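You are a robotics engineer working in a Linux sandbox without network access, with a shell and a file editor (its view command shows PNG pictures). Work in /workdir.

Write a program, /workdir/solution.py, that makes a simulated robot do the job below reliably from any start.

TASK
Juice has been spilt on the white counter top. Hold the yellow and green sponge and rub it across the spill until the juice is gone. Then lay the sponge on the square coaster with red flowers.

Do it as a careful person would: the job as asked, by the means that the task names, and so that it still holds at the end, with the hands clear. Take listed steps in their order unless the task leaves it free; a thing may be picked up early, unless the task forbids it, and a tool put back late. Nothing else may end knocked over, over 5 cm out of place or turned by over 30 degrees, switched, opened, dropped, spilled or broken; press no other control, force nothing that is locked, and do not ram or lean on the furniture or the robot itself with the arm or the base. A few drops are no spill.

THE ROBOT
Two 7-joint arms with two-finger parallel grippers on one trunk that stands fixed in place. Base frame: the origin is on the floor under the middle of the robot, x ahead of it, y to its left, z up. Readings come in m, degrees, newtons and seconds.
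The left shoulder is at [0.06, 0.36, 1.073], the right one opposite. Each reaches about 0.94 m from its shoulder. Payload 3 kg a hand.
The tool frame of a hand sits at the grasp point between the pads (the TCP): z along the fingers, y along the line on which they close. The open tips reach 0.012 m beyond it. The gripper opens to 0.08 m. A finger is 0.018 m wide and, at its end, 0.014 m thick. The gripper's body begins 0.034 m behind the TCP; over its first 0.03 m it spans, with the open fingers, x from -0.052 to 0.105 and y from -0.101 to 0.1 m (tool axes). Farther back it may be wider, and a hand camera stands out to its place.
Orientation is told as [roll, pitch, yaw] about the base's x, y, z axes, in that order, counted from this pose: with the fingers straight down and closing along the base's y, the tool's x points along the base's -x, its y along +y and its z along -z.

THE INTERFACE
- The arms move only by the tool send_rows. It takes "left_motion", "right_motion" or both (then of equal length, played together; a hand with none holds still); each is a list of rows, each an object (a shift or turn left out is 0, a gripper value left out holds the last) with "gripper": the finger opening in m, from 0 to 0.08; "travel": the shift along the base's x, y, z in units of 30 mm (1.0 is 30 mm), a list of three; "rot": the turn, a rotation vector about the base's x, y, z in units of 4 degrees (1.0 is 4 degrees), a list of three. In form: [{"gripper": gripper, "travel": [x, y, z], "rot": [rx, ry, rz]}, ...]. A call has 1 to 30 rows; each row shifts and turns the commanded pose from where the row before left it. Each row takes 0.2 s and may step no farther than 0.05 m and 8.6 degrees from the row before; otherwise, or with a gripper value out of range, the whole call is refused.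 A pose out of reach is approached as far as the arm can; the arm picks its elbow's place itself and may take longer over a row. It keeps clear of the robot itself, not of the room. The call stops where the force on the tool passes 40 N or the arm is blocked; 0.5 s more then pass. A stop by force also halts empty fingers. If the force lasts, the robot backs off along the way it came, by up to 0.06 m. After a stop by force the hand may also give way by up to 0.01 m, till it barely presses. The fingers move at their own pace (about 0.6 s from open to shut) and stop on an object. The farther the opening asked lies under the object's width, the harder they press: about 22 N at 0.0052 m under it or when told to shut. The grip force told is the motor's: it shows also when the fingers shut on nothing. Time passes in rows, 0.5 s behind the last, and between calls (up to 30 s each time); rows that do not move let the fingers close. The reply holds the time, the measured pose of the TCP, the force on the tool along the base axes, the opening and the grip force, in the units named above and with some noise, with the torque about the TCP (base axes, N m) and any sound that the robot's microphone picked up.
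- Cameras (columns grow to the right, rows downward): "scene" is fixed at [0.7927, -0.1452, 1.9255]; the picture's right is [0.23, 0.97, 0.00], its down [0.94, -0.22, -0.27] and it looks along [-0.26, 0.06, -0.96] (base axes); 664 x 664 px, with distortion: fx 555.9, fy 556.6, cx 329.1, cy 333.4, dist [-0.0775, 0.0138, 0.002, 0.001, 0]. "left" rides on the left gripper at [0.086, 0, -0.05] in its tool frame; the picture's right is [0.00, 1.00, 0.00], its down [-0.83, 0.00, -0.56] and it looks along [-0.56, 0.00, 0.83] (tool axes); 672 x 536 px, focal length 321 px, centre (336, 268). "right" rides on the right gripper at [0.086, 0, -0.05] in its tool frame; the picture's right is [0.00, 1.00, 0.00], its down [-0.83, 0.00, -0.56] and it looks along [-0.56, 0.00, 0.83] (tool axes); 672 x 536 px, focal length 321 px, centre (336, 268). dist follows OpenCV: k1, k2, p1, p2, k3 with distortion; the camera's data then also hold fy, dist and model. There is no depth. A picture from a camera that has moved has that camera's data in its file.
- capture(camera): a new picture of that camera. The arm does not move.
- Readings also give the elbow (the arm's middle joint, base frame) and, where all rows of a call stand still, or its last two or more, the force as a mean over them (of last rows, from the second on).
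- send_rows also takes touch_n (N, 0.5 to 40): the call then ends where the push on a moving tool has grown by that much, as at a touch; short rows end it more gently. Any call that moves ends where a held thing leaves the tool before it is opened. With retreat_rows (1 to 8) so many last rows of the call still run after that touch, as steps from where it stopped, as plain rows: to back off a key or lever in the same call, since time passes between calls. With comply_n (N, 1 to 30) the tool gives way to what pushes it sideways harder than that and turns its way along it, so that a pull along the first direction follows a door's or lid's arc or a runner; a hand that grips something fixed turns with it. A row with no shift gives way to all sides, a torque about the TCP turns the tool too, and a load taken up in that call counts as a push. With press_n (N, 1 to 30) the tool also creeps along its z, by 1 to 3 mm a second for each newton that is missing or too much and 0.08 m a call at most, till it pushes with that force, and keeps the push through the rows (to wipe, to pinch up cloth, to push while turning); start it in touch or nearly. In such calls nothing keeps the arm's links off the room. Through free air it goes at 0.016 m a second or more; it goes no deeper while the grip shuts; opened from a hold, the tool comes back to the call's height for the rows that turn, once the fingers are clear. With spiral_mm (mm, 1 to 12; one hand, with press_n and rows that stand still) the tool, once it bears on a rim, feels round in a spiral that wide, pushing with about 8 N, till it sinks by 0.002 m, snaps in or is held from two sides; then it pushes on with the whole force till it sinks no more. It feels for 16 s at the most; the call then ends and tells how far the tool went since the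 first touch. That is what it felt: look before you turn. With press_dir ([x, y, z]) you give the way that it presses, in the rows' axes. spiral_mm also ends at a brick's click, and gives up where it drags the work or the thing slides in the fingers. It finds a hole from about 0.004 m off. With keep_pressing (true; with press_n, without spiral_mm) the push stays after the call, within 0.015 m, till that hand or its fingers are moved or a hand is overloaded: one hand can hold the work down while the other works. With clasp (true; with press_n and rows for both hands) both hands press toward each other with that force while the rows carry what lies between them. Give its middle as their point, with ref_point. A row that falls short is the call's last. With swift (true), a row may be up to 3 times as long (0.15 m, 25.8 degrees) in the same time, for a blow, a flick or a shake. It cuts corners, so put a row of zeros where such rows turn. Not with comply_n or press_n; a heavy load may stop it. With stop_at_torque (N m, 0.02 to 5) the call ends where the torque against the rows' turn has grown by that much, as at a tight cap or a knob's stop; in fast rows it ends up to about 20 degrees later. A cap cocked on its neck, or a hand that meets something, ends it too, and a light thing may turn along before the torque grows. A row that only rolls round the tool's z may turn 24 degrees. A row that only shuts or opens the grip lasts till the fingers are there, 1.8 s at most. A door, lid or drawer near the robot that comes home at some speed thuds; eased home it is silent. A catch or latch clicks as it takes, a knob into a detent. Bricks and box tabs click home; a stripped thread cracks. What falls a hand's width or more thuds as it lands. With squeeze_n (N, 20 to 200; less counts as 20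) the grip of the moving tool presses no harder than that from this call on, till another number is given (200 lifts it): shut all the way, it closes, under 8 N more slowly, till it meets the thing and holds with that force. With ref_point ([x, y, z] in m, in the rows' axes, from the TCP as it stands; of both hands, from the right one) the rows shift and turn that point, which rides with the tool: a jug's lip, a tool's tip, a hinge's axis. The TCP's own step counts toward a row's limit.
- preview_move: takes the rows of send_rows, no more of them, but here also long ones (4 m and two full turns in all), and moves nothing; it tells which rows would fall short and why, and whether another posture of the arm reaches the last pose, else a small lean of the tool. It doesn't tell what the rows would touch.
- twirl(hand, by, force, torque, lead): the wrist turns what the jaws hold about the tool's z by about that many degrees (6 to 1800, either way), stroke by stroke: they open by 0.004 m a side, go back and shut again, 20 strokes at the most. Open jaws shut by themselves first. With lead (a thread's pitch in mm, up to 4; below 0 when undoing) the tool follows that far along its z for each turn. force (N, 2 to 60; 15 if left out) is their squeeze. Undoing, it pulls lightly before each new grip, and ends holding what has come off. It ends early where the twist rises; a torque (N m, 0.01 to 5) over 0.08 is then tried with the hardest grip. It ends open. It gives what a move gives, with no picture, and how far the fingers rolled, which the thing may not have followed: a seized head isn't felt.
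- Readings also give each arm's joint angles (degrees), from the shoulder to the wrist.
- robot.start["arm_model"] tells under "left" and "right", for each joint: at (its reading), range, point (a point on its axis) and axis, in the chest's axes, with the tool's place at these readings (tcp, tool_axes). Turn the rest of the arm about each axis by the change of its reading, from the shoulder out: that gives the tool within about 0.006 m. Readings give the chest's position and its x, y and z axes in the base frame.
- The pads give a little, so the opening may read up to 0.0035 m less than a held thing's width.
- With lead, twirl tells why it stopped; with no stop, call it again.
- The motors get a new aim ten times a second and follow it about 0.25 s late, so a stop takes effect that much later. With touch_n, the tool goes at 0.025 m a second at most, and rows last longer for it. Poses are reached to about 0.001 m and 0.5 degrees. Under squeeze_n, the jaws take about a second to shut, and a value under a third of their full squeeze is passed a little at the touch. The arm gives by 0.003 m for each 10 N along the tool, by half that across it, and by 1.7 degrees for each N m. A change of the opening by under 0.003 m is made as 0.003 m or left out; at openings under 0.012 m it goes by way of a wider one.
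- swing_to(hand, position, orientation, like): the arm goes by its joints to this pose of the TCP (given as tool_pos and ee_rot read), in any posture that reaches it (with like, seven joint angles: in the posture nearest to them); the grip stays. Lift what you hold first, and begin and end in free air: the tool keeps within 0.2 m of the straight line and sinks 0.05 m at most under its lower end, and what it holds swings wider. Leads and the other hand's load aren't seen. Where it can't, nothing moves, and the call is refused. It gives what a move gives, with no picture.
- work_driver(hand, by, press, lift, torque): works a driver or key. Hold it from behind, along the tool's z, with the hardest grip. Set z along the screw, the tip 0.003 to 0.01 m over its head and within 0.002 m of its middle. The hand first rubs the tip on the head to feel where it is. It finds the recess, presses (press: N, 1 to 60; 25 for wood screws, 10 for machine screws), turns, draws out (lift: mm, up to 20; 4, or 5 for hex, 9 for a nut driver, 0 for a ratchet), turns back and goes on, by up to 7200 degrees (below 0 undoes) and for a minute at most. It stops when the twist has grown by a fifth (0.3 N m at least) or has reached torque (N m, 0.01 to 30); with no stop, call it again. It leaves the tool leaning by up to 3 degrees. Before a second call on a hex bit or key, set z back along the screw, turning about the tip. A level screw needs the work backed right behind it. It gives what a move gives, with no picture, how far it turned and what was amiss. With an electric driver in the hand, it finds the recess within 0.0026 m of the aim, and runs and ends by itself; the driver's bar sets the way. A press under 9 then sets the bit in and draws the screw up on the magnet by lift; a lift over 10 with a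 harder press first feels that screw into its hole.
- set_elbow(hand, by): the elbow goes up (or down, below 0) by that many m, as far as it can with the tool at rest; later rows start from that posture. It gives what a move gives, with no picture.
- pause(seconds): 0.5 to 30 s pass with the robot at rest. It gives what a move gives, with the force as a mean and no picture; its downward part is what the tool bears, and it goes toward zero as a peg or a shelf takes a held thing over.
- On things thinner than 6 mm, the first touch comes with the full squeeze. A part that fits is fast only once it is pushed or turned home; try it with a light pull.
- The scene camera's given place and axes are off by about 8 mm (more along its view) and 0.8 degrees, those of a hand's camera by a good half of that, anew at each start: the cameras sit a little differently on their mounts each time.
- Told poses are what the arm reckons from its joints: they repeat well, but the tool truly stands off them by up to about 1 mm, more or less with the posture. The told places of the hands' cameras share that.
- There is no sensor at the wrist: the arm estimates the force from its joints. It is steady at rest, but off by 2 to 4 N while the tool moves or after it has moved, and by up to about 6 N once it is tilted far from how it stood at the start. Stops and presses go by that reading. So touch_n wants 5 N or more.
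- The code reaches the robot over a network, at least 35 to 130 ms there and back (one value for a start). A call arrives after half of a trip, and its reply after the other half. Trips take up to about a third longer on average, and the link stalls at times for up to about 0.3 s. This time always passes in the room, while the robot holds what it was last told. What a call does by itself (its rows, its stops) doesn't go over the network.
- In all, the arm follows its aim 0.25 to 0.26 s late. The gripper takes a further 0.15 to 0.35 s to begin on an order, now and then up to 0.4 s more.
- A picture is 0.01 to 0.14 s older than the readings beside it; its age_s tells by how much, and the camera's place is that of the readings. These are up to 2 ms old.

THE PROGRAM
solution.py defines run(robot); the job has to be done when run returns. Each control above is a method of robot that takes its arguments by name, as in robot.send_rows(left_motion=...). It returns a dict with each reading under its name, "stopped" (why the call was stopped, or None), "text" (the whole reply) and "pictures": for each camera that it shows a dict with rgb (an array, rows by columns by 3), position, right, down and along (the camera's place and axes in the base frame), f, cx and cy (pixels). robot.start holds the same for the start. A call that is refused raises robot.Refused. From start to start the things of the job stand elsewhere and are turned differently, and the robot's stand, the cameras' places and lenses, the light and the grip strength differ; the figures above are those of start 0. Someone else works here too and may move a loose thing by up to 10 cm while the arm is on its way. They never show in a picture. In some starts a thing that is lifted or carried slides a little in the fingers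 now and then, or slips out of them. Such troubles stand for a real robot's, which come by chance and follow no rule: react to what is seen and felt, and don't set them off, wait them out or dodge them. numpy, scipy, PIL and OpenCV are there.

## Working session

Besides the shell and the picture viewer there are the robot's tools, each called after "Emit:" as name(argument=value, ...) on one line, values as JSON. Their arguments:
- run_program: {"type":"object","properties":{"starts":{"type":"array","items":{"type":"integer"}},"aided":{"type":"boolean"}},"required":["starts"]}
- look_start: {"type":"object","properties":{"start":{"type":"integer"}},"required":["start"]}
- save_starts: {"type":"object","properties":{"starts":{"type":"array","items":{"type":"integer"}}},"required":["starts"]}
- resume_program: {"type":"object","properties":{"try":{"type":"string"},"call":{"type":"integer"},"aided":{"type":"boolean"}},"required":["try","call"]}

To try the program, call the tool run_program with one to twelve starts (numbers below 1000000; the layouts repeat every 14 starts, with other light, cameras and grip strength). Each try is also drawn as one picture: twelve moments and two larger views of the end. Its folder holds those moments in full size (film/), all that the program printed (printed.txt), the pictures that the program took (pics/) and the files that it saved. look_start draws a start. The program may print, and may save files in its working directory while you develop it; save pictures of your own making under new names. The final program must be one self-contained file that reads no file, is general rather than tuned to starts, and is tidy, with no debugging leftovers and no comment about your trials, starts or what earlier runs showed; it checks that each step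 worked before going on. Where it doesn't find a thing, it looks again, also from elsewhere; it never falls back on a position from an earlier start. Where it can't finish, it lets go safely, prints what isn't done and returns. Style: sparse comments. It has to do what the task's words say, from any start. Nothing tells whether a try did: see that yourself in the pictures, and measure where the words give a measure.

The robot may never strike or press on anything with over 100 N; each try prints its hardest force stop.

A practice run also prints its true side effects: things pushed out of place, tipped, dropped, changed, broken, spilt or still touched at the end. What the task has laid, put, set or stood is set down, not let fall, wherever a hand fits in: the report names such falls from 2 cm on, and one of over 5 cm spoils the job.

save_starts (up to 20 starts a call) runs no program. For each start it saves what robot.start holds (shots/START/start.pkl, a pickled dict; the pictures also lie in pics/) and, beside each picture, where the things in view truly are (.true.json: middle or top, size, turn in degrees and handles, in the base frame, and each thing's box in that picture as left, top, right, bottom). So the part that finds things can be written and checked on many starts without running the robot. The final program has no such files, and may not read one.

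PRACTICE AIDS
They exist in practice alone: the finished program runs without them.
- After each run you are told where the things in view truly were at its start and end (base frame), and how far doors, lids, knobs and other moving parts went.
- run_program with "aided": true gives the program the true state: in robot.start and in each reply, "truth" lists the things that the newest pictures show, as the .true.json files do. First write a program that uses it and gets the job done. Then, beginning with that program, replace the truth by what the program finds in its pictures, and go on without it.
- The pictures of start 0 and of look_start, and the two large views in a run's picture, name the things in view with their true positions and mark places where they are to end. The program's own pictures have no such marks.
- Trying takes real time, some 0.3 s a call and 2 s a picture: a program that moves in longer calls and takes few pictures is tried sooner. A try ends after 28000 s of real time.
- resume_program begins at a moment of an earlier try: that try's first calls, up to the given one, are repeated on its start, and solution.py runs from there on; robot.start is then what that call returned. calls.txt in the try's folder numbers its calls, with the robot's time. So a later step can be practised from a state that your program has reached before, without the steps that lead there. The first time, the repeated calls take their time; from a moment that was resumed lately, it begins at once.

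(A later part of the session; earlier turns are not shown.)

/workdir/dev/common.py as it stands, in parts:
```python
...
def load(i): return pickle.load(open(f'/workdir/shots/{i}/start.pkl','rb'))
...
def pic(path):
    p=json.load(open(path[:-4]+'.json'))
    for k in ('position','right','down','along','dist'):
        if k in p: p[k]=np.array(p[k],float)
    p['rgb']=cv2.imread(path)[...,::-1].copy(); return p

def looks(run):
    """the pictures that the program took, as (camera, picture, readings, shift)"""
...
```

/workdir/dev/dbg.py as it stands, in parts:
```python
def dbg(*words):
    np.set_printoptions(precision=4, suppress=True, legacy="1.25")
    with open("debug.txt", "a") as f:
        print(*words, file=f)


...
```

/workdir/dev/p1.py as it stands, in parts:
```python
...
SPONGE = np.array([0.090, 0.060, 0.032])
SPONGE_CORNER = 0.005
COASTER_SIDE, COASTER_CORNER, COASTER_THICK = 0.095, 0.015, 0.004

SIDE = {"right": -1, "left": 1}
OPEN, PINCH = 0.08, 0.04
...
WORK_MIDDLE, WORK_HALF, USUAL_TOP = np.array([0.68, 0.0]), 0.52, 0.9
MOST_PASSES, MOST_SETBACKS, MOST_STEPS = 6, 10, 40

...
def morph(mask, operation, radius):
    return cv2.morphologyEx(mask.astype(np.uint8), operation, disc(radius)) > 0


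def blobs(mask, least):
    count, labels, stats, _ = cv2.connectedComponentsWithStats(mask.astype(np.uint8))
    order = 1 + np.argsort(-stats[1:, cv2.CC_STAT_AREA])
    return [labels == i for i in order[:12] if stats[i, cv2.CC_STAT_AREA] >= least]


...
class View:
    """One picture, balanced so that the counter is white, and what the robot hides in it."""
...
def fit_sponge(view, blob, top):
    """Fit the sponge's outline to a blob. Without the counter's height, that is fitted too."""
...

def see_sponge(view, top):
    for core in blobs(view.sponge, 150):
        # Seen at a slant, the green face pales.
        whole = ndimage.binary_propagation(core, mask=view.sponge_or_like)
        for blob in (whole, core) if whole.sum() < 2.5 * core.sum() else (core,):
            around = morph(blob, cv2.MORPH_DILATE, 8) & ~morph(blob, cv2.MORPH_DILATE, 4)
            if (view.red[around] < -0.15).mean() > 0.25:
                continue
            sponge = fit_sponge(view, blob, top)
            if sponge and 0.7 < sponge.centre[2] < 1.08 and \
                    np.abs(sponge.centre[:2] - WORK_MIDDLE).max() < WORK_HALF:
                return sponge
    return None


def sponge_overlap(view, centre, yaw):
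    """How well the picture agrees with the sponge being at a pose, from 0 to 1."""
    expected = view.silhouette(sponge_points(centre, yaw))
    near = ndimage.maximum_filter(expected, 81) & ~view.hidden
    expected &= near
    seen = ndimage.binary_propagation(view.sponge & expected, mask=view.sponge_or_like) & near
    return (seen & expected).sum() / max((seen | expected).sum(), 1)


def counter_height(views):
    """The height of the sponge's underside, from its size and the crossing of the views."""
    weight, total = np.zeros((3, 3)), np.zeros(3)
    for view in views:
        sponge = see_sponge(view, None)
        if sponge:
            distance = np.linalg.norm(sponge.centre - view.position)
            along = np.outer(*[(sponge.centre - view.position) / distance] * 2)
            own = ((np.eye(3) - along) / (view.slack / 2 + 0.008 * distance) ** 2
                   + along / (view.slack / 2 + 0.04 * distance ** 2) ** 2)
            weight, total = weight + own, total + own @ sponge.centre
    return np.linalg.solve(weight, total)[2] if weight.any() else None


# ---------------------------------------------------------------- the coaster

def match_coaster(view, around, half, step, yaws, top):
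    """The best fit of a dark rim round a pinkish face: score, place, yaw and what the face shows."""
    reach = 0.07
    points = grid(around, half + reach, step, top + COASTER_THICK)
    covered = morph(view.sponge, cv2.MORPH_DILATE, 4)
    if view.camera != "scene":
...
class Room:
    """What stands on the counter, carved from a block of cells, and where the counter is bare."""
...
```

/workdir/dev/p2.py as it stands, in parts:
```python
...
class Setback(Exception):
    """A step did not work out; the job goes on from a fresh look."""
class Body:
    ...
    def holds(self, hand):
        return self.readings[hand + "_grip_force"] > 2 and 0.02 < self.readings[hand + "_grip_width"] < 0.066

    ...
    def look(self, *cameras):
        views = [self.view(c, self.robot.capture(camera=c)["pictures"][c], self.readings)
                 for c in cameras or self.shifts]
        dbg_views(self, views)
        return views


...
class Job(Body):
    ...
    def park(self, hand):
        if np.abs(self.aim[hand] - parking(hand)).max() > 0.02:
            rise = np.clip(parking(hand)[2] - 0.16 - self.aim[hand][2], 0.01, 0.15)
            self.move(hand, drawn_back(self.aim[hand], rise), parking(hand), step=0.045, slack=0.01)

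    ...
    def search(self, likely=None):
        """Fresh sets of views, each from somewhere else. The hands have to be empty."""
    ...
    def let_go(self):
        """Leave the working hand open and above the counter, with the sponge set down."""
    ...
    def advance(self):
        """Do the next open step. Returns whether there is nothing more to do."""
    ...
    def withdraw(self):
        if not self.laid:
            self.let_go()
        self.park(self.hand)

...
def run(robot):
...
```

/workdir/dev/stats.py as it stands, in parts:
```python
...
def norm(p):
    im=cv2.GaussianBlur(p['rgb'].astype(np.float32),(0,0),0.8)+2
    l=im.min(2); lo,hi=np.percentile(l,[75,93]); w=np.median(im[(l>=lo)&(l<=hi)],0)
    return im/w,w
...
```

```bash
cd /workdir; cat dev/p2.py | head -520
```

```text
# ---------------------------------------------------------------- the robot

class Setback(Exception):
    """A step did not work out; the job goes on from a fresh look."""


class Body:
    """Checked moves and calibrated pictures."""

    def __init__(self, robot):
        self.robot, self.readings = robot, robot.start
        self.aim = {hand: read_pose(robot.start, hand) for hand in SIDE}
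        self.shifts = {camera: [] for camera in ("scene", *SIDE)}

    def pose(self, hand):
        pose = read_pose(self.readings, hand)
        pose[5] = self.aim[hand][5] + wrap(pose[5] - self.aim[hand][5])
        return pose

    def send(self, hand, rows, **options):
        try:
            self.readings = self.robot.send_rows(**{hand + "_motion": rows}, **options)
        except self.robot.Refused as refusal:
            raise Setback(f"a move was refused: {refusal}") from refusal
        dbg_log(self.readings, hand)
        return self.readings["stopped"]

    def follow(self, hand, poses, **options):
        """Run along close poses. Returns why it stopped, or None, and the poses still ahead."""
        stopped = None
        while len(poses) > 1 and not stopped:
            stopped = self.send(hand, rows_along(poses[:31]), **options)
            row = re.search(r"row (\d+)", stopped or "")
            poses = poses[min(int(row[1]) if row else 30, len(poses) - 1):]
            self.aim[hand] = poses[0].copy()
        if stopped:
            self.aim[hand] = self.pose(hand)
        return stopped, poses

    def move(self, hand, *waypoints, step=0.04, slack=0.005, **options):
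        corrected = False
        for _ in range(6):
            stopped, waypoints = self.follow(hand, between([self.aim[hand], *waypoints], step, 8), **options)
            if stopped:
                dbg(self.readings["text"][:300], self.look(hand) and "")
                # The fingers sinking into the soft sponge is reported as its loss, too.
                self.settle(hand)
                if "left the tool" not in stopped or not self.holds(hand):
                    raise Setback(stopped)
                continue
            error = self.pose(hand) - self.aim[hand]
            if np.linalg.norm(error[:3]) < slack and np.abs(error[3:]).max() < 3:
                return
            self.aim[hand] = self.pose(hand)
            if corrected:
                break
            corrected = True
        raise Setback(f"the {hand} hand did not get to its place")

    def can_follow(self, hand, waypoints):
        rows = rows_along(between([self.aim[hand], *waypoints], 0.25, 45))
        try:
            text = self.robot.preview_move(**{hand + "_motion": rows[:30]})["text"]
        except self.robot.Refused:
            return False
        dbg("  preview:", text[:160]) if "fall short" in text else None
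        return "fall short" not in text

    def settle(self, hand):
        """Stand still for a moment. Returns the upward force on the tool."""
        self.send(hand, [{}] * 3)
        return self.readings[hand + "_ft_force"][2]

    def set_fingers(self, hand, opening):
        if self.send(hand, [{"gripper": opening}] + [{}] * 3):
            self.aim[hand] = self.pose(hand)
            self.send(hand, [{"gripper": opening}] + [{}] * 3)

    def holds(self, hand):
        return self.readings[hand + "_grip_force"] > 2 and 0.02 < self.readings[hand + "_grip_width"] < 0.066

    def view(self, camera, picture, readings):
        shifts = self.shifts[camera]
        view = View(camera, picture, readings, np.median(shifts, 0) if shifts else None)
        if camera in SIDE and len(shifts) < 5 and readings[camera + "_grip_width"] > OPEN - 0.001:
            shift = view.mount_error()
            if shift is not None:
                shifts.append(shift)
                view = View(camera, picture, readings, np.median(shifts, 0))
        return view

    def look(self, *cameras):
        views = [self.view(c, self.robot.capture(camera=c)["pictures"][c], self.readings)
                 for c in cameras or self.shifts]
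        dbg_views(self, views)
        return views


# ---------------------------------------------------------------- the job

class Job(Body):
    def __init__(self, robot):
        super().__init__(robot)
        self.hand, self.grip = "right", None
        self.penalty = Counter()
        self.top, self.top_measured = USUAL_TOP, False
        self.room = self.spill = self.wet = self.coaster = None
        self.survey_views = []
        self.passes = 0
        self.laid = False

    @property
    def here(self):
        return self.aim[self.hand]

    @property
    def to_wipe(self):
        return self.wet is not None and self.passes < MOST_PASSES

    # ---- getting about

    def travel(self, goal, then=()):
        """Go to a pose by the clearest of a few routes, if the arm can go on from there."""
        start = self.here
        middle = (start + goal) / 2
        inward = np.r_[unit(shoulder(self.hand)[:2] - middle[:2]), 0, 0, 0, 0]
        routes = [[goal], [np.r_[start[:3], goal[3:]], goal], [np.r_[goal[:3], start[3:]], goal]]
        for way in (middle + 0.05 * inward, middle + 0.12 * inward):
            if not self.grip:
                routes.append([raised(way, 0.1), goal])
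            elif self.room.bare_round(way[None, :2])[0] > 0.06:
                routes.append([way, goal])
        costs = [self.room.strain(self.hand, between([start, *route], 0.02, 8)).sum()
                 + 3 * (len(route) - 1) for route in routes]
        for index in np.argsort(costs)[:3]:
            if self.can_follow(self.hand, [*routes[index], *then]):
                dbg("  route", index, np.round(costs, 1))
                self.move(self.hand, *routes[index], step=0.03 if self.grip else 0.045)
                if self.grip:
                    self.check_hold()
                return True
        return False

    def rise(self, clearance=HOVER + 0.02):
        missing = self.top + clearance - self.here[2]
        if missing > 0.01:
            self.move(self.hand, drawn_back(self.here, missing), step=0.025)

    def park(self, hand):
        if np.abs(self.aim[hand] - parking(hand)).max() > 0.02:
            rise = np.clip(parking(hand)[2] - 0.16 - self.aim[hand][2], 0.01, 0.15)
            self.move(hand, drawn_back(self.aim[hand], rise), parking(hand), step=0.045, slack=0.01)

    def use(self, hand):
        if hand != self.hand:
            self.park(self.hand)
            self.hand = hand

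    def look_down_on(self, place, distance=0.27):
        """Bring the working hand's camera over a place. Returns its view in a list, if it got there."""
        poses = np.array([[0, 0, 0, 0, pitch, yaw] for pitch in (0, 25) for yaw in all_yaws(self.hand, 15)])
        target = np.array([0.086, 0, -0.05]) + distance * np.array([-0.45, 0, 0.89])
        poses[:, :3] = np.r_[place[:2], self.top] - tool_axes(poses) @ target
        costs = self.room.strain(self.hand, poses) + np.abs(poses[:, 5] - self.here[5]) / 60
        for index in np.argsort(costs)[:3]:
            if costs[index] < BARRED and self.travel(poses[index]):
                return self.look(self.hand)
        return []

    def search(self, likely=None):
        """Fresh sets of views, each from somewhere else. The hands have to be empty."""
        yield self.look() if likely is None else self.look_down_on(likely) + self.look("scene")
        for hand in SIDE:
            self.park(hand)
        yield self.look()
        for hand, side in SIDE.items():
            for offset in ((0.15, 0.25 * side), (0.1, 0), (-0.2, -0.1 * side)):
                self.use(hand)
                yield self.look_down_on(WORK_MIDDLE + offset, 0.42) + self.look("scene")

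    # ---- finding things

    def survey(self):
        self.survey_views = [self.view(c, p, self.robot.start) for c, p in self.robot.start["pictures"].items()]
        for hand in SIDE:
            self.park(hand)
        top = counter_height(self.survey_views)
        for views in self.search():
            self.survey_views += views
            top = counter_height(views) or top
            self.top = top or self.top
            if top and self.locate_spill():
                break
            self.room = Room(self.top, self.survey_views)
        else:
            raise Setback("no spill is to be seen" if top else "the sponge is nowhere to be seen")
        self.align_scene()
        self.room = Room(self.top, self.survey_views)
        self.update_coaster(views)
        dbg("survey", self.top, self.spill.mean(0), len(self.spill), self.coaster)

    def spills(self):
        return [(view, spill) for view in self.survey_views if (spill := see_spill(view, self.top)) is not None]

    def locate_spill(self):
        found = self.spills()
        if found:
            whole = 0.85 * np.median([len(spill) for _, spill in found])
            self.spill = self.wet = min((f for f in found if len(f[1]) >= whole),
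                                        key=lambda f: f[0].sigma([*f[1].mean(0), self.top]))[1]
        return bool(found)

    def align_scene(self):
        """Shift the scene camera so that it sees the spill where the hand cameras do."""
        found = self.spills()
        if any(view.camera in SIDE for view, _ in found):
            self.shifts["scene"] = [view.axes @ np.r_[self.spill.mean(0) - spill.mean(0), 0]
                                    for view, spill in found if view.camera == "scene"]
        self.survey_views = [self.view(*view.shot) for view in self.survey_views]

    def update_coaster(self, views):
        """Follow the coaster, which may have been moved. Returns each view's sighting."""
        found = [see_coaster(view, self.top) for view in views]
        near = combine(found) or self.coaster
        if near:
            found = [f or see_coaster(view, self.top, near.centre) for f, view in zip(found, views)]
            found = [f if f and (f.score > 0.3 or agree(f, near)) else None for f in found]
        dbg("  coaster", [(v.camera, f and np.round(f.centre, 3).tolist(), f and round(f.sigma, 4), np.round(v.dbg, 2).tolist()) for f, v in zip(found, views)])
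        seen = combine(found)
        if seen and self.coaster and agree(seen, self.coaster):
            seen = combine([seen, self.coaster._replace(sigma=1.3 * self.coaster.sigma)])
        self.coaster = seen or self.coaster
        return found

    def find_coaster(self):
        if not any(any(self.update_coaster(views)) for views in self.search()):
            raise Setback("the coaster is nowhere to be seen")

    def sponge_in(self, view):
        sponge = see_sponge(view, self.top)
        if sponge and self.coaster and coaster_distance(sponge.centre, *self.coaster[:2]) < 0:
            return see_sponge(view, self.top + COASTER_THICK)
        return sponge

    def find_sponge(self):
        self.rise()
        for views in self.search():
            sponge = combine(map(self.sponge_in, views))
            if sponge:
                return sponge
        raise Setback("the sponge is nowhere to be seen")

    def sponge_from_close(self):
        """The sponge in the hand's camera. The first such look also fixes the counter's height."""
        view, = self.look(self.hand)
        if not (self.top_measured or self.passes) and view.position[2] - self.top < 0.26:
            sponge = see_sponge(view, None)
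            if sponge and abs(sponge.centre[2] - self.top) < 0.04:
                self.top, self.top_measured = sponge.centre[2], True
                self.survey_views = [self.view(*v.shot) for v in self.survey_views]
                self.locate_spill()
                dbg("top", self.top, self.spill.mean(0))
        sponge = self.sponge_in(view)
        dbg("  close", sponge)
        return sponge

    def judge_spill(self, views):
        """Note what is still wet. Returns whether the views settle that."""
        seen = [see_residue(view, self.spill, self.coaster, self.top) for view in views]
        dbg("  residue", [(v.camera, len(w), round(s, 2)) for v, (w, s) in zip(views, seen)])
        left = [wet for wet, shown in seen if len(wet) >= 12 and shown > 0.3]
        self.wet = np.vstack(left) if left else None
        return bool(left) or any(shown > 0.95 for _, shown in seen)

    # ---- choosing poses

    def wipe_options(self, grip):
        """The cost and the poses of the strokes, for each yaw."""
        options = []
        for yaw in all_yaws(grip.hand, 10):
            places = strokes(self.wet, yaw)
            poses = grip_pose(grip, places, yaw, self.top)
            cost = self.room.strain(grip.hand, poses).max()
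            if self.coaster:
                swept = sponge_points([0, 0, 0], yaw)[None, :, :2] + places[:, None]
                gap = coaster_distance(swept, *self.coaster[:2]).min()
                cost += min(max(0.012 - gap, 0) / 0.01, 3) ** 2
            options.append((cost, poses))
        return options

    def lay_options(self, grip, place, z, square_to=None):
        yaws = all_yaws(grip.hand, 5)
        options = []
        for short in (0, 0.006):
            poses = grip_pose(grip, place + short * unit(shoulder(grip.hand)[:2] - place), yaws, z)
            costs = self.room.strain(grip.hand, poses) + 300 * short
            if square_to is not None:
                costs += (wrap(yaws - square_to, 90) / 35) ** 2
            options += zip(costs, poses)
        return options

    def coaster_options(self, grip):
        return self.lay_options(grip, self.coaster.centre, self.top + COASTER_THICK, self.coaster.yaw)

    def ranked(self, options):
        """The best few options that are not barred, with a liking for small turns."""
        options = sorted(options, key=lambda o: o[0] + abs(np.ravel(o[1])[5] - self.here[5]) / 90)
        return [poses for cost, poses in options if cost < BARRED][:12:3]

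    def grip_cost(self, grip):
        """How badly a grip serves the steps that are still to come."""
        cost = abs(grip.pitch) / 25 + 0.5 * (grip.pitch > 0) + (grip.hand != self.hand) + self.penalty[grip]
        if self.to_wipe:
            cost += min(30, *(cost for cost, _ in self.wipe_options(grip)))
        if self.coaster:
            cost += min(10 if self.to_wipe else 50, *(cost for cost, _ in self.coaster_options(grip)))
        return cost

    def grasp_options(self, sponge):
        """Grips and grasp poses, best first."""
        options = []
        for grip in GRIPS if sponge.lie == "flat" else ():
            later = self.grip_cost(grip)
            for skew in (0, -9, 9):
                yaws = wrap(sponge.yaw, 180) + skew + HALF_TURNS
                poses = grip_pose(grip, sponge.centre, yaws, sponge.centre[2])
                costs = self.room.strain(grip.hand, poses) + abs(skew) / 6
                poised = (np.abs(poses - self.aim[grip.hand]) < [0.1, 0.1, 0.15, 3, 3, 4.5]).all(1)
                options += [(cost + later - 4 * near, grip, pose)
                            for cost, near, pose in zip(costs, poised, poses) if cost < BARRED]
        options.sort(key=lambda o: o[0])
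        dbg("  options", [(round(c, 1), g.hand, g.pitch, round(p[5])) for c, g, p in options[:4]])
        return [option[1:] for option in options]

    def nudge_options(self, sponge):
        """Hands, and from where to where the fingertips draw the sponge, best first."""
        if sponge.lie == "flat":
            moves = np.array([(*far * heading(way), turn) for far in (0.02, 0.045, 0.07, 0.095)
                              for way in range(0, 360, 20) for turn in (-30, 0, 30)])
        else:
            moves = np.array([(*0.045 * heading(sponge.yaw + way), 0) for way in (-90, 90)])
        goals = sponge.centre[:2] + moves[:, :2]
        worth = (np.linalg.norm(moves[:, :2], axis=1) / 0.03 + np.abs(moves[:, 2]) / 30
                 + 600 * np.maximum(0.06 - self.room.bare_round(goals), 0))
        if sponge.lie == "flat":
            yaws = wrap(sponge.yaw, 180) + moves[:, 2:] + HALF_TURNS
            worth += np.min([self.room.strain(g.hand, grip_pose(g, goals[:, None], yaws, self.top)).min(1)
                             for g in GRIPS], 0)
        z = sponge.centre[2] + SPONGE[LIES[sponge.lie][2]] - TIP_GAP
        options = []
        for grip in GRIPS:
            tips, yaws = grip._replace(ahead=0.0), all_yaws(grip.hand, 10)
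            starts = grip_pose(tips, sponge.centre, yaws, z)
            ends = starts + np.c_[moves[:, :2], np.zeros((len(moves), 3)), moves[:, 2]][:, None]
            first = self.room.strain(grip.hand, starts) + (grip.hand != self.hand) + abs(grip.pitch) / 40
            for i in np.argsort(worth)[:12]:
                last = self.room.strain(grip.hand, ends[i])
                j = np.argmin(first + last)
                if max(first[j], last[j]) < BARRED:
                    options.append((worth[i] + first[j] + last[j], grip.hand, starts[j], ends[i, j]))
        options.sort(key=lambda o: o[0])
        dbg("  nudges", [(round(c, 1), h, a, b) for c, h, a, b in options[:2]])
        return [option[1:] for option in options]

    # ---- the steps

    def press_down(self, pose, depths, force):
        """Sink from just over a pose till the push is felt. Returns the depth."""
        self.move(self.hand, raised(pose, 0.006), step=0.01)
        free = self.settle(self.hand)
        for depth in depths:
            self.move(self.hand, raised(pose, -depth), step=0.004, slack=0.008)
            if self.settle(self.hand) - free > force:
                break
        return depth

    def nudge(self, hand, start, end):
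        """Draw the sponge along under the fingertips, to where it can be gripped or to lay it flat."""
        self.set_fingers(hand, 0.024)
        depth = self.press_down(start, (0.003, 0.005, 0.007), 3)
        self.move(hand, raised(end, -depth), step=0.008, slack=0.01)
        self.move(hand, raised(end, 0.03), step=0.01)
        self.set_fingers(hand, OPEN)

    def hover(self, sponge, grasps):
        """Go over the sponge, set for a grasp or else for a nudge. Returns that nudge."""
        self.rise()
        for grip, pose in grasps[:6]:
            self.use(grip.hand)
            if self.travel(drawn_back(pose, HOVER), [pose]):
                return None
        for hand, start, end in self.nudge_options(sponge)[:6]:
            self.use(hand)
            if self.travel(drawn_back(start, HOVER - 0.02), [start, end]):
                return hand, start, end
        raise Setback("the sponge is out of reach")

    def pick_up(self):
        sponge, close = self.find_sponge(), False
        for _ in range(8):
            grasps = self.grasp_options(sponge)
            if close and grasps and grasps[0][0].hand == self.hand:
                grip, pose = grasps[0]
                height = self.here[2] - pose[2]
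                offset = self.here - drawn_back(pose, height)
                aside, turn = np.linalg.norm(offset[:2]), np.abs(offset[3:]).max()
                if height < HOVER / 2 and aside < 0.008 and turn < 5:
                    return self.close_on(grip, pose)
                if aside < 0.03 and turn < 15 and self.can_follow(self.hand, [pose]):
                    self.move(self.hand, drawn_back(pose, 0.038), step=0.025)
                    seen = self.sponge_from_close()
                    sponge, close = seen or self.find_sponge(), seen is not None
                    continue
            nudge = self.hover(sponge, grasps)
            seen = self.sponge_from_close()
            if nudge and seen and np.linalg.norm(seen.centre - sponge.centre) < 0.005:
                self.nudge(*nudge)
                self.rise()
                seen = self.sponge_from_close()
            sponge, close = seen or self.find_sponge(), seen is not None
        raise Setback("the hand could not be brought over the sponge")

    def close_on(self, grip, pose):
        self.laid = False
        self.move(self.hand, drawn_back(pose, 0.03), step=0.02)
        self.move(self.hand, pose, step=0.005, touch_n=9)
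        self.set_fingers(self.hand, PINCH)
        self.grip = grip
        self.check_hold()
        self.move(self.hand, raised(pose, CARRY), step=0.012)
        self.check_hold()

    def under_sponge(self):
        """Where the middle of the held sponge's underside should be."""
        return (self.here - grip_pose(self.grip, (0, 0), self.here[5], 0))[:3]

    def check_hold(self):
        if not self.holds(self.hand):
            raise Setback("the sponge is not in the fingers")
        overlap = sponge_overlap(*self.look(self.hand), self.under_sponge(), self.here[5])
        dbg("  overlap", round(overlap, 2))
        if overlap < 0.62:
            raise Setback("the sponge sits badly in the fingers")

    def wipe(self):
        for poses in self.ranked(self.wipe_options(self.grip)):
            if self.travel(raised(poses[0], CARRY), poses):
                break
        else:
            self.penalty[self.grip] += 20
            raise Setback("the spill is out of reach with this grip")
        depth = self.press_down(poses[0], (0.004, 0.0055, 0.007), 3)
        there = raised(poses, -depth)
        self.move(self.hand, *there[1:], *there[-2::-1], step=0.015, slack=0.008)
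        self.move(self.hand, raised(poses[0], CARRY), step=0.012)
        self.passes += 1
        self.check_hold()
        self.stand_aside()
        views = self.look()
        self.update_coaster(views)
        self.judge_spill(views)

    def stand_aside(self):
        """Carry the sponge off the spill, over bare counter."""
        middle, ways = self.spill.mean(0), heading(np.arange(0, 360, 15))
        places = middle + ways * (np.ptp(self.spill, axis=0).max() / 2 + 0.10)
        poses = grip_pose(self.grip, places, self.here[5], self.top + CARRY)
        costs = (self.room.strain(self.hand, poses) - 2 * ways @ (shoulder(self.hand)[:2] - middle)
                 + 200 * np.maximum(0.06 - self.room.bare_round(places), 0))
        self.travel(poses[np.argmin(costs)])

    def set_down(self, pose):
        self.move(self.hand, raised(pose, 0.012), step=0.01)
        self.follow(self.hand, between([self.here, raised(pose, -0.001)], 0.004, 8), touch_n=9)
        self.grip = None
        self.set_fingers(self.hand, OPEN)
        self.rise()

    def lay(self):
        """Carry the sponge to the coaster, with a look at it on the way and over it."""
        for _ in range(6):
            for pose in self.ranked(self.coaster_options(self.grip)) if self.coaster else ():
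                way, goal = pose[:2] - self.here[:2], raised(pose, CARRY - COASTER_THICK)
                if np.linalg.norm(way) < 0.012 and abs(pose[5] - self.here[5]) < 11:
                    self.move(self.hand, goal, step=0.01)
                    self.set_down(pose)
                    self.laid = True
                    return
                if np.linalg.norm(way) > 0.13:
                    goal[:2] -= 0.085 * unit(way)
                if self.travel(goal, [pose]):
                    break
            else:
                self.penalty[self.grip] += 20 * bool(self.coaster)
                return self.put_aside()
            self.update_coaster(self.look())
        raise Setback("the sponge could not be brought over the coaster")

    def put_aside(self):
        """Set the sponge down on the wiped place, to look round or take it anew."""
        for pose in self.ranked(self.lay_options(self.grip, self.spill.mean(0), self.top)):
            if self.travel(raised(pose, CARRY), [pose]):
                return self.set_down(pose)
        raise Setback("the sponge has to be taken anew")

    def check_laid(self):
        self.laid = False
        for views in self.search(self.coaster.centre):
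            pairs = [(coaster, sponge) for view, coaster in zip(views, self.update_coaster(views))
                     if coaster and (sponge := self.sponge_in(view))]
            if pairs:
                coaster, sponge = min(pairs, key=lambda pair: pair[0].sigma)
                miss = np.linalg.norm(sponge.centre[:2] - coaster.centre)
                dbg("laid", sponge, coaster, miss)
                if miss > 0.015 or sponge.lie != "flat":
                    raise Setback(f"the sponge lies {miss:.3f} m off the coaster's middle")
                self.laid = True
                return
```

```bash
cd /workdir; sed -n 520,600p dev/p2.py; cat dev/dbg.py dev/build.sh dev/common.py dev/sum.sh dev/t9.py dev/t1.py; ls runs | tail -20
```

```text
                return
        raise Setback("the sponge is not seen on the coaster")

    def let_go(self):
        """Leave the working hand open and above the counter, with the sponge set down."""
        if self.grip and self.holds(self.hand):
            under = self.under_sponge()
            on_coaster = bool(self.coaster) and coaster_distance(under, *self.coaster[:2]) < 0.02
            self.set_down(raised(self.here, self.top + COASTER_THICK * on_coaster - under[2]))
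        self.grip = None
        self.set_fingers(self.hand, OPEN)
        self.rise()

    def advance(self):
        """Do the next open step. Returns whether there is nothing more to do."""
        if self.spill is None:
            self.survey()
        elif self.laid and not self.to_wipe:
            self.check_laid()
            any(self.judge_spill(views) for views in self.search(self.spill.mean(0)))
            return not self.to_wipe
        elif self.grip:
            self.wipe() if self.to_wipe else self.lay()
        elif self.coaster or self.to_wipe:
            self.pick_up()
        else:
            self.find_coaster()
        return False

    def work(self):
        setbacks, troubled = 0, False
        for _ in range(MOST_STEPS):
            try:
                if troubled:
                    self.let_go()
                    troubled = False
                if self.advance():
                    return
            except Setback as setback:
                print("Setback:", setback)
                dbg("Setback:", setback)
                setbacks, troubled = setbacks + 1, True
                if setbacks == MOST_SETBACKS:
                    return

    def withdraw(self):
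        if not self.laid:
            self.let_go()
        self.park(self.hand)

    def undone(self):
        return [step for step, done in (
            ("the juice is not wiped away", self.spill is not None and self.wet is None),
            ("the sponge is not on the coaster", self.laid)) if not done]


def run(robot):
    job = Job(robot)
    for part in (job.work, job.withdraw):
        try:
            part()
        except Exception as error:
            print(f"Broke off: {error!r}")
            dbg(__import__("traceback").format_exc())
    print(f"Not done: {' and '.join(job.undone())}." if job.undone() else "Done.")


def dbg(*words):
    np.set_printoptions(precision=4, suppress=True, legacy="1.25")
    with open("debug.txt", "a") as f:
        print(*words, file=f)


def dbg_log(r, h):
    dbg("   ", round(r["time"], 1), h, r[h + "_tool_pos"], r[h + "_ee_rot"], "F", r[h + "_ft_force"], "g",
        r[h + "_grip_width"], r[h + "_grip_force"], "q4", r[h + "_joint angles"][3], "q7", r[h + "_joint angles"][6], r["stopped"] or "")


def seat(view):
    found = blobs(view.sponge_or_like & ndimage.binary_propagation(view.sponge, mask=view.sponge_or_like), 2000)
    if not found:
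        return None
    v, u = np.nonzero(found[0])
    return v.min(), v.max(), u.min(), u.max(), len(u)


def dbg_views(body, views):
    import pickle
    with open("looks.pkl", "ab") as f:
        for v in views:
            body.n_looks = getattr(body, "n_looks", 0) + 1
            shifts = body.shifts[v.camera]
            pickle.dump((v.camera, np.array(v.shot[1]["position"]), {k: x for k, x in v.shot[2].items() if k not in ("pictures", "arm_model")},
                         np.median(shifts, 0) if shifts else None), f)
    dbg("  look", body.n_looks - len(views), [v.camera for v in views])
#!/bin/sh
cd /workdir/dev
if [ "$1" = final ]; then
  cat p1.py p2.py | grep -v -E '^\s*(dbg|view\.dbg)' > ../solution.py
else
  cat p1.py p2.py dbg.py > ../solution.py
fi
python3 -c "import ast;ast.parse(open('/workdir/solution.py').read())"
import pickle, json, numpy as np, cv2
def load(i): return pickle.load(open(f'/workdir/shots/{i}/start.pkl','rb'))
def truth(i):
    seen={}
    for c in ['scene','left','right']:
        for t in json.load(open(f'/workdir/shots/{i}/pics/000_{c}.true.json'))['things']:
            seen.setdefault(t['name'],t)
    return seen
def project(p,P):
    d=np.asarray(P,float)-p['position']
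    z=d@p['along']; x=(d@p['right'])/z; y=(d@p['down'])/z
    if 'dist' in p:
        k1,k2,p1,p2,k3=p['dist']; r2=x*x+y*y; g=1+k1*r2+k2*r2*r2+k3*r2**3
        x,y=x*g+2*p1*x*y+p2*(r2+2*x*x), y*g+p1*(r2+2*y*y)+2*p2*x*y
    return np.stack([p['f']*x+p['cx'],p.get('fy',p['f'])*y+p['cy']],-1)
def top(p,z=0.91,res=0.002,x0=0.1,x1=1.2,y0=-0.6,y1=0.6):
    xs=np.arange(x1,x0,-res); ys=np.arange(y1,y0,-res)
    X,Y=np.meshgrid(xs,ys,indexing='ij')
    uv=project(p,np.stack([X,Y,np.full_like(X,z)],-1)).astype(np.float32)
    return cv2.remap(p['rgb'],uv[...,0],uv[...,1],cv2.INTER_LINEAR)
def pic(path):
    p=json.load(open(path[:-4]+'.json'))
    for k in ('position','right','down','along','dist'):
        if k in p: p[k]=np.array(p[k],float)
    p['rgb']=cv2.imread(path)[...,::-1].copy(); return p

def looks(run):
    """the pictures that the program took, as (camera, picture, readings, shift)"""
    import glob,os
    files=sorted((f for f in glob.glob(f'/workdir/runs/{run}/pics/*.png') if not os.path.basename(f).startswith('000')),key=lambda f:int(os.path.basename(f).split('_')[0]))
    out=[]
    with open(f'/workdir/runs/{run}/looks.pkl','rb') as f:
        for path in files:
            try: c,pos,r,sh=pickle.load(f)
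            except EOFError: break
            assert c in path,(c,path)
            p=pic(path); p['path']=path; p['position']=pos
            out.append((c,p,r,sh))
    return out
#!/bin/sh
for d in /workdir/runs/$1_start*; do echo "== $(basename $d)"; grep -E "stopped|Setback|preview|nudges|Error" $d/debug.txt | sed 's/; the commanded.*//' | cut -c1-${2:-170}; echo "overlap $(grep overlap $d/debug.txt | awk '{printf "%s ", $2}') $(grep residue $d/debug.txt | tr -d " \n'" | sed 's/residue/ /g') $(grep ^laid $d/debug.txt | sed 's/.*score=//' | cut -c1-4,19-27)"; done
import sys
from common import *
from p1 import *
np.set_printoptions(precision=3,suppress=True,legacy="1.25")
L=looks('009_start123')[:3]
for l in L:
    v=View(*l); s=see_sponge(v,None); print(v.camera,s, s and v.project(s.centre), see_sponge(v,0.91))
import sys,time
from common import load,truth
from p1 import *
np.set_printoptions(precision=1,suppress=True,linewidth=200)
M=[]
for i in range(int(sys.argv[1]),int(sys.argv[2])):
    d=load(i); t=truth(i%14); t0=time.time()
    off=np.array(t['gumball machine lid']['centre'])[:2]-[0.688,0.439]
    c=np.array(t['sponge']['corners']);e=max([c[1]-c[0],c[2]-c[1]],key=lambda e:np.linalg.norm(e[:2]));ty=np.degrees(np.arctan2(e[1],e[0]))
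    vs=[View(k,d['pictures'][k],d) for k in ('scene','left','right')]
    out=[]
    for v in vs:
        if v.camera!='scene':
            m=v.mount_error()
            if m is not None: v.position=v.position+m@v.axes; v.slack=0.002; M.append(m)
        s=see_sponge(v,0.91); sf=see_sponge(v,None); co=see_coaster(v,0.91); sp=see_spill(v,0.91)
        out.append(v.camera[0]+('*' if v.slack==0.002 else ' ')+(' S %s %s %.0f z%.0f'%(s.lie[0],np.round((s.centre[:2]-t['sponge']['centre'][:2])*1000).astype(int),wrap(s.yaw-ty,180),(sf.centre[2]-0.91)*1000 if sf else 999) if s else '')
          +(' C %s %.0f (%.2f %.2f)'%(np.round((co.centre-t['floral coaster']['centre'][:2])*1000).astype(int),wrap(co.yaw-t['floral coaster']['yaw'],90),*v.dbg[:2]) if co else ' c(%.2f)'%v.dbg[0])
          +(' J %s %d'%(np.round((sp.mean(0)-off-[0.69,0.07])*1000).astype(int),len(sp)*0.04) if sp is not None else ''))
    h=counter_height(vs)
    print(i,'h%.0f'%((h-0.91)*1000) if h else None,' | '.join(out),'%.1fs'%(time.time()-t0))
M=np.array(M)*1000; print(len(M),M.mean(0),M.std(0))
007_start0
007_start10
007_start11
007_start12
007_start13
007_start4
008_start0
008_start1
008_start13
008_start2
008_start5
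008_start7
009_start106
009_start107
009_start111
009_start112
009_start115
009_start118
009_start123
009_start124
```

```bash
cd /workdir; cat dev/t8.py; cat dev/t6.py; ls shots | wc -l; ls runs/009_start123; sed -n 1,40p runs/009_start123/debug.txt | cut -c1-200
```

```text
import glob,pickle
from multiprocessing import Pool
from common import *
from p1 import *
def feats(v,n,tag,moved=False):
    t=truth(n%14); out=[]
    green=(v.red < -0.2) & (v.blue < -0.14) & (v.light < 0.52)
    for core in blobs(v.sponge,150):
        whole=ndimage.binary_propagation(core,mask=v.sponge_or_like)
        for k,b in enumerate((whole,core) if whole.sum()<2.5*core.sum() else (core,)):
            around = morph(b, cv2.MORPH_DILATE, 8) & ~morph(b, cv2.MORPH_DILATE, 4)
            s=fit_sponge(v,b,0.91) or fit_sponge(v,b,None)
            if not s or np.abs(s.centre[:2]-WORK_MIDDLE).max()>WORK_HALF or not 0.7<s.centre[2]<1.08: continue
            true=min(np.linalg.norm(s.centre[:2]-t[x]['centre'][:2]) for x in ('sponge','floral coaster'))<0.06
            m=b&green
            big=ndimage.binary_propagation(b,mask=morph(v.red<-0.09,cv2.MORPH_OPEN,1)|b).sum()/b.sum()
            out.append((true,(v.red[around]<-0.15).mean(),np.median(v.blue[m]/v.red[m]) if m.sum()>10 else np.nan,np.median(v.light[m]) if m.sum()>10 else np.nan,big,m.sum()/b.sum(),b.sum(),s.lie,tag,v.camera))
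            break
    return out
def job(a):
    if isinstance(a,int):
        d=load(a); return sum((feats(View(c,p,d),a,a) for c,p in d['pictures'].items()),[])
    try: L=looks(a)
    except AssertionError: return []
    L=[l for l in (L[:14] if '123' in a else L) if l[2]['right_grip_width']>0.07 and l[2]['left_grip_width']>0.07]
    return sum((feats(View(*l),int(a.split('start')[1]),l[1]['path'][14:]) for l in L),[])
if __name__=='__main__':
    R=sum(Pool(4).map(job,list(range(54))+[r.split('/')[-1] for r in glob.glob('/workdir/runs/00[89]_*')]),[])
    np.set_printoptions(precision=2,suppress=True,legacy="1.25")
    T=np.array([r[1:7] for r in R if r[0]],float); print(len(T),'around ratio light big greenfrac n'); print(np.nanpercentile(T,[0,2,10,50,90,98,100],axis=0))
    for r in R:
        if not r[0]: print(np.array(r[1:7]),r[7:])
import sys,time
from common import *
from p1 import *
ims=[]
for run in sys.argv[1:]:
    n=int(run.split('start')[1]); L=looks(run)
    d=load(n) if n<54 else None
    vs=[View(*l) for l in L[:3]]
    sh={l[0]:l[3] for l in L[3:6]}
    vs=[View(c,p,r,sh[c]) for c,p,r,_ in L[:3]]+[View(c,d['pictures'][c],d,sh[c]) for c in sh]
    t=time.time(); room=Room(0.91,vs); print(time.time()-t)
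    solid=room.distance==0
    h=(solid*np.arange(1,27)).max(2)[::-1,::-1]
    bg=top(L[0][1] | {'position':vs[0].position},0.91,0.002,0.155,1.205,-0.525,0.525)[...,::-1]
    H=cv2.resize(cv2.applyColorMap((h*9).astype(np.uint8),cv2.COLORMAP_JET),bg.shape[1::-1],interpolation=0)
    m=cv2.resize((h>0).astype(np.uint8),bg.shape[1::-1],interpolation=0)>0
    im=bg.copy(); im[m]=(0.45*bg[m]+0.55*H[m]).astype(np.uint8)
    b=cv2.resize(room.bare_radius[::-1,::-1],bg.shape[1::-1])
    for lv,col in ((0.005,(0,0,0)),(0.06,(0,150,0))):
        cv2.drawContours(im,cv2.findContours((b>lv).astype(np.uint8),cv2.RETR_LIST,cv2.CHAIN_APPROX_NONE)[0],-1,col,1)
    t=truth(n%14); c=np.array(t['gumball machine lid']['centre'])[:2]-[0.688,0.439]+[0.633,0.315]
    box=np.array([c+a*0.109*heading(-36)+b*0.04*heading(54) for a,b in ((1,1),(1,-1),(-1,-1),(-1,1))])
    cv2.polylines(im,[np.rint(np.c_[(0.525-box[:,1])/0.002,(1.205-box[:,0])/0.002]).astype(np.int32)],True,(255,0,255),1)
    ims.append(im)
ims+= [ims[0]*0]*(-len(ims)%3)
cv2.imwrite('/tmp/m.png',np.vstack([np.hstack(ims[i:i+3]) for i in range(0,len(ims),3)]))
54
calls.txt
debug.txt
film
film.png
looks.pkl
pics
printed.txt
solution.py
    3.8 right [0.3406, -0.4496, 1.3296] [-0.1, -11.9, 48.0] F [-1.0, 0.0, -1.3] g 0.08 0.0 q4 121.3 q7 -53.5 
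    7.1 left [0.3404, 0.449, 1.3308] [0.1, -12.2, -48.0] F [1.5, -0.8, 0.4] g 0.08 0.1 q4 121.0 q7 -47.5 
  look 0 ['scene', 'right', 'left']
  coaster [('scene', None, None, [0.4, 0.94, 0.94]), ('right', None, None, [0.13, 0.02, 1.0]), ('left', None, None, [0.31, 0.53, 1.0])]
survey 0.720814622359729 [ 0.8081 -0.1164] 2588 None
  look 3 ['scene', 'right', 'left']
  look 6 ['scene', 'right', 'left']
  route 0 [0. 3. 3. 3. 3.]
    30.6 right [0.758, -0.3223, 1.0449] [-0.1, -0.1, 45.1] F [-0.4, -0.6, 0.2] g 0.08 0.0 q4 82.4 q7 -45.6 
  look 9 ['right']
  look 10 ['scene']
  route 0 [0. 3. 3. 3. 3.]
    34.8 right [0.7083, -0.0731, 1.0439] [-0.1, 0.3, 44.9] F [-0.6, 0.1, -0.6] g 0.08 0.1 q4 78.8 q7 -23.3 
  look 11 ['right']
  look 12 ['scene']
  route 0 [0. 3. 3. 3. 3.]
    38.3 right [0.4081, 0.0277, 1.0441] [-0.1, 0.0, 45.0] F [0.2, -0.9, -0.6] g 0.08 0.0 q4 126.2 q7 3.0 
  look 13 ['right']
  look 14 ['scene']
    43.1 right [0.3404, -0.4506, 1.3292] [0.1, -11.9, 48.2] F [0.0, -0.1, -1.5] g 0.08 0.1 q4 120.5 q7 -37.2 
  route 0 [0. 3. 3. 3. 3.]
    45.8 left [0.6582, 0.3549, 1.1297] [1.6, -3.5, -45.2] F [-1.8, -2.7, 1.2] g 0.0798 0.1 q4 104.8 q7 -47.2 stopped in row 11 (left hand): the force on the tool passed its limit at 42 N (the readings
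  look 15 ['left']
time: 45.8
left_tool_pos: [0.6582, 0.3549, 1.1297]
left_ee_rot: [1.6, -3.5, -45.2]
left_ft_force: [-1.8, -2.7, 1.2]
left_wrist_torque: [0.21, -0.05, 0.21]
left_grip_width: 0.0798
left_grip_force: 0.1
left_joint angles: [24.6, 5.2, -25.4, 104.8, 3.9, 67.0, -47.2]
left_elbow: [0.168, 0.3491, 1.381]
ri 
    47.1 left [0.6581, 0.355, 1.1298] [1.5, -3.6, -45.3] F [-0.1, -3.7, 1.4] g 0.0799 0.0 q4 104.8 q7 -47.5 
Setback: stopped in row 11 (left hand): the force on the tool passed its limit at 42 N (the readings are from after the stop); the commanded pose is now the measured one
    48.5 left [0.6581, 0.355, 1.1298] [1.5, -3.6, -45.3] F [0.0, -3.7, 1.6] g 0.0799 0.0 q4 104.8 q7 -47.5 
  look 16 ['scene', 'right', 'left']
    55.4 left [0.3402, 0.4516, 1.3288] [-0.5, -12.0, -48.2] F [-0.9, -1.8, -0.5] g 0.08 0.2 q4 120.9 q7 -48.7 
  look 19 ['scene', 'right', 'left']
  route 0 [0. 3. 3. 3. 3.]
```

```bash
cd /workdir/dev; cp p1.py p1_v2.py; cp p2.py p2_v2.py; python3 - <<'EOF'
s=open('p1.py').read()
old=s[s.index("def see_sponge(view, top):"):s.index("def sponge_overlap(")]
new='''def see_sponge(view, top):
    for core in blobs(view.sponge, 150):
        green = core & (view.red < -0.2)
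        if green.any() and np.median(view.blue[green] / view.red[green]) < TEAL:
            continue
        # Seen at a slant, the green face pales.
        whole = ndimage.binary_propagation(core, mask=view.sponge_or_like)
        for blob in (whole, core) if whole.sum() < 2.5 * core.sum() else (core,):
            around = morph(blob, cv2.MORPH_DILATE, 8) & ~morph(blob, cv2.MORPH_DILATE, 4)
            if (view.red[around] < -0.15).mean() > 0.25:
                continue
            sponge = fit_sponge(view, blob, top)
            if sponge and 0.7 < sponge.centre[2] < 1.08 and \\
                    np.abs(sponge.centre[:2] - WORK_MIDDLE).max() < WORK_HALF:
                return sponge
    return None


'''
s=s.replace(old,new)
old=s[s.index("def counter_height(views):"):s.index("# ---------------------------------------------------------------- the coaster")]
new='''def counter_height(views):
    """The height of the sponge's underside, if views from two places or more agree on it."""
    places, centres, spreads = [], [], []
    for view in views:
        if sponge := see_sponge(view, None):
            distance = np.linalg.norm(sponge.centre - view.position)
            along = np.outer(*[(sponge.centre - view.position) / distance] * 2)
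            places.append(tuple(np.round(view.shot[1]["position"], 2)))
            centres.append(sponge.centre)
            spreads.append((np.eye(3) - along) * (view.slack / 2 + 0.008 * distance) ** 2
                           + along * (view.slack / 2 + 0.04 * distance ** 2) ** 2)
    groups = [{place: (b, np.linalg.inv(b_spread)) for place, b, b_spread in zip(places, centres, spreads)
               if (a - b) @ np.linalg.solve(a_spread + b_spread, a - b) < 16}
              for a, a_spread in zip(centres, spreads)]
    group = max(groups, key=len, default={}).values()
    if len(group) < 2:
        return None
    return np.linalg.solve(sum(weight for _, weight in group), sum(weight @ b for b, weight in group))[2]


'''
s=s.replace(old,new)
s=s.replace('''SPONGE_CORNER = 0.005
''','''SPONGE_CORNER = 0.005
# A green that lacks blue less than this share of its lack of red is too bluish for the sponge.
TEAL = 0.53
''')
open('p1.py','w').write(s)
EOF
cat > t10.py <<'EOF'
import sys,glob,os
from common import *
from p1 import *
from multiprocessing import Pool
def job(run):
    n=int(run.split('start')[1])
    try: L=looks(run)[:3]
    except AssertionError: return run,None
    st=[pic(f'/workdir/runs/{run}/pics/000_{c}.png') for c in ('scene','left','right')] if os.path.exists(f'/workdir/runs/{run}/pics/000_scene.png') else None
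    vs=[View(*l) for l in L]
    if n<54:
        d=load(n); vs=[View(c,d['pictures'][c],d) for c in d['pictures']]+vs
    hs=[(v.camera[0],round((s.centre[2]-0.91)*1000)) for v in vs if (s:=see_sponge(v,None))]
    h=counter_height(vs)
    return run,h and round((h-0.91)*1000),hs
if __name__=='__main__':
    for r in Pool(2).map(job,[r.split('/')[-1] for r in sorted(glob.glob('/workdir/runs/00[789]_*'))]): print(*r)
EOF
ls ../runs/009_start123/pics | head -5; time python3 t10.py
```

```text
000_left.json
000_left.png
000_right.json
000_right.png
000_scene.jsonmultiprocessing.pool.RemoteTraceback: 
"""
Traceback (most recent call last):
  File "/workdir/dev/t10.py", line 7, in job
    try: L=looks(run)[:3]
           ~~~~~^^^^^
  File "/workdir/dev/common.py", line 32, in looks
    with open(f'/workdir/runs/{run}/looks.pkl','rb') as f:
         ~~~~^^^^^^^^^^^^^^^^^^^^^^^^^^^^^^^^^^^^^^^
FileNotFoundError: [Errno 2] No such file or directory: '/workdir/runs/007_start0/looks.pkl'
"""

The above exception was the direct cause of the following exception:

Traceback (most recent call last):
  File "/workdir/dev/t10.py", line 17, in <module>
    for r in Pool(2).map(job,[r.split('/')[-1] for r in sorted(glob.glob('/workdir/runs/00[789]_*'))]): print(*r)
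             ~~~~~~~~~~~^^^^^^^^^^^^^^^^^^^^^^^^^^^^^^^^^^^^^^^^^^^^^^^^^^^^^^^^^^^^^^^^^^^^^^^^^^^^^^
FileNotFoundError: [Errno 2] No such file or directory: '/workdir/runs/007_start0/looks.pkl'

real	0m17.343s
user	0m28.109s
sys	0m1.206s
```

```bash
cd /workdir/dev; sed -i "s/00\[789\]_/00[89]_/" t10.py; time python3 t10.py
```

```text
008_start0 0 [('s', 25), ('s', 28), ('r', -10), ('l', -47)]
008_start1 -2 [('s', 14), ('r', -1), ('s', 13), ('r', -12), ('l', -74)]
008_start13 -6 [('s', 26), ('r', -5), ('l', -42), ('s', 25), ('r', -19), ('l', -40)]
008_start2 -6 [('s', 5), ('r', -6), ('s', 2), ('r', -18), ('l', -27)]
008_start5 3 [('s', 18), ('r', 7), ('l', 7), ('s', 17), ('r', -17), ('l', -21)]
008_start7 -1 [('s', 27), ('r', -2), ('l', -2), ('s', 24), ('r', -7), ('l', -44)]
009_start106 0 [('s', 4), ('r', -23), ('l', -21)]
009_start107 0 [('s', 26), ('r', -14), ('l', -12)]
009_start111 -8 [('s', 20), ('r', -15), ('l', -54)]
009_start112 -8 [('s', 38), ('r', -14), ('l', -46)]
009_start115 -1 [('s', 8), ('r', -20), ('l', -21)]
009_start118 -6 [('s', 15), ('r', -21), ('l', -37)]
009_start123 -11 [('s', 22), ('r', -22), ('l', -58)]
009_start124 -22 [('s', 17), ('r', -29)]
real	0m14.855s
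user	0m24.533s
sys	0m0.930s
```

```bash
cd /workdir/dev; python3 - <<'EOF'
s=open('p2.py').read()
s=s.replace('''class Body:
''','''class Knock(Setback):
    """The arm met something that it did not expect."""


class Body:
''',1)
s=s.replace('''                if "left the tool" not in stopped or not self.holds(hand):
                    raise Setback(stopped)
''','''                if "limit" in stopped or "blocked" in stopped:
                    raise Knock(stopped)
                if "left the tool" not in stopped or not self.holds(hand):
                    raise Setback(stopped)
''')
s=s.replace('''        top = counter_height(self.survey_views)
        for views in self.search():
            self.survey_views += views
            top = counter_height(views) or top
''','''        for views in self.search():
            self.survey_views += views
            top = counter_height(self.survey_views)
''')
old=s[s.index("    def work(self):"):s.index("    def withdraw(self):")]
new='''    def recover(self, setback):
        self.let_go()
        if isinstance(setback, Knock):
            for hand in SIDE:
                self.park(hand)
            self.room = Room(self.top, self.look())

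    def work(self):
        patience, trouble = PATIENCE, None
        for _ in range(MOST_STEPS):
            try:
                if trouble:
                    self.recover(trouble)
                    trouble = None
                if self.advance():
                    return
            except Setback as setback:
                print("Setback:", setback)
                dbg("Setback:", setback)
                patience, trouble = patience - setback.cost, setback
                if patience <= 0:
                    return

'''
s=s.replace(old,new)
s=s.replace('''    """A step did not work out; the job goes on from a fresh look."""
''','''    """A step did not work out; the job goes on from a fresh look."""
    cost = 1
''').replace('''    """The arm met something that it did not expect."""
''','''    """The arm met something that it did not expect."""
    cost = 5
''')
open('p2.py','w').write(s)
s=open('p1.py').read()
s=s.replace("MOST_PASSES, MOST_SETBACKS, MOST_STEPS = 6, 10, 40","MOST_PASSES, MOST_STEPS, PATIENCE = 6, 50, 14")
open('p1.py','w').write(s)
EOF
sh build.sh; grep -h -o "stopped in row[^;]*" ../runs/*/debug.txt | sed 's/row [0-9]*//; s/[0-9.]* N/X N/' | sort | uniq -c
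```

```text
     20 stopped in  (left hand): the force on the tool passed its limit at X N (the readings are from after the stop)
      3 stopped in  (right hand): the held thing left the tool
```

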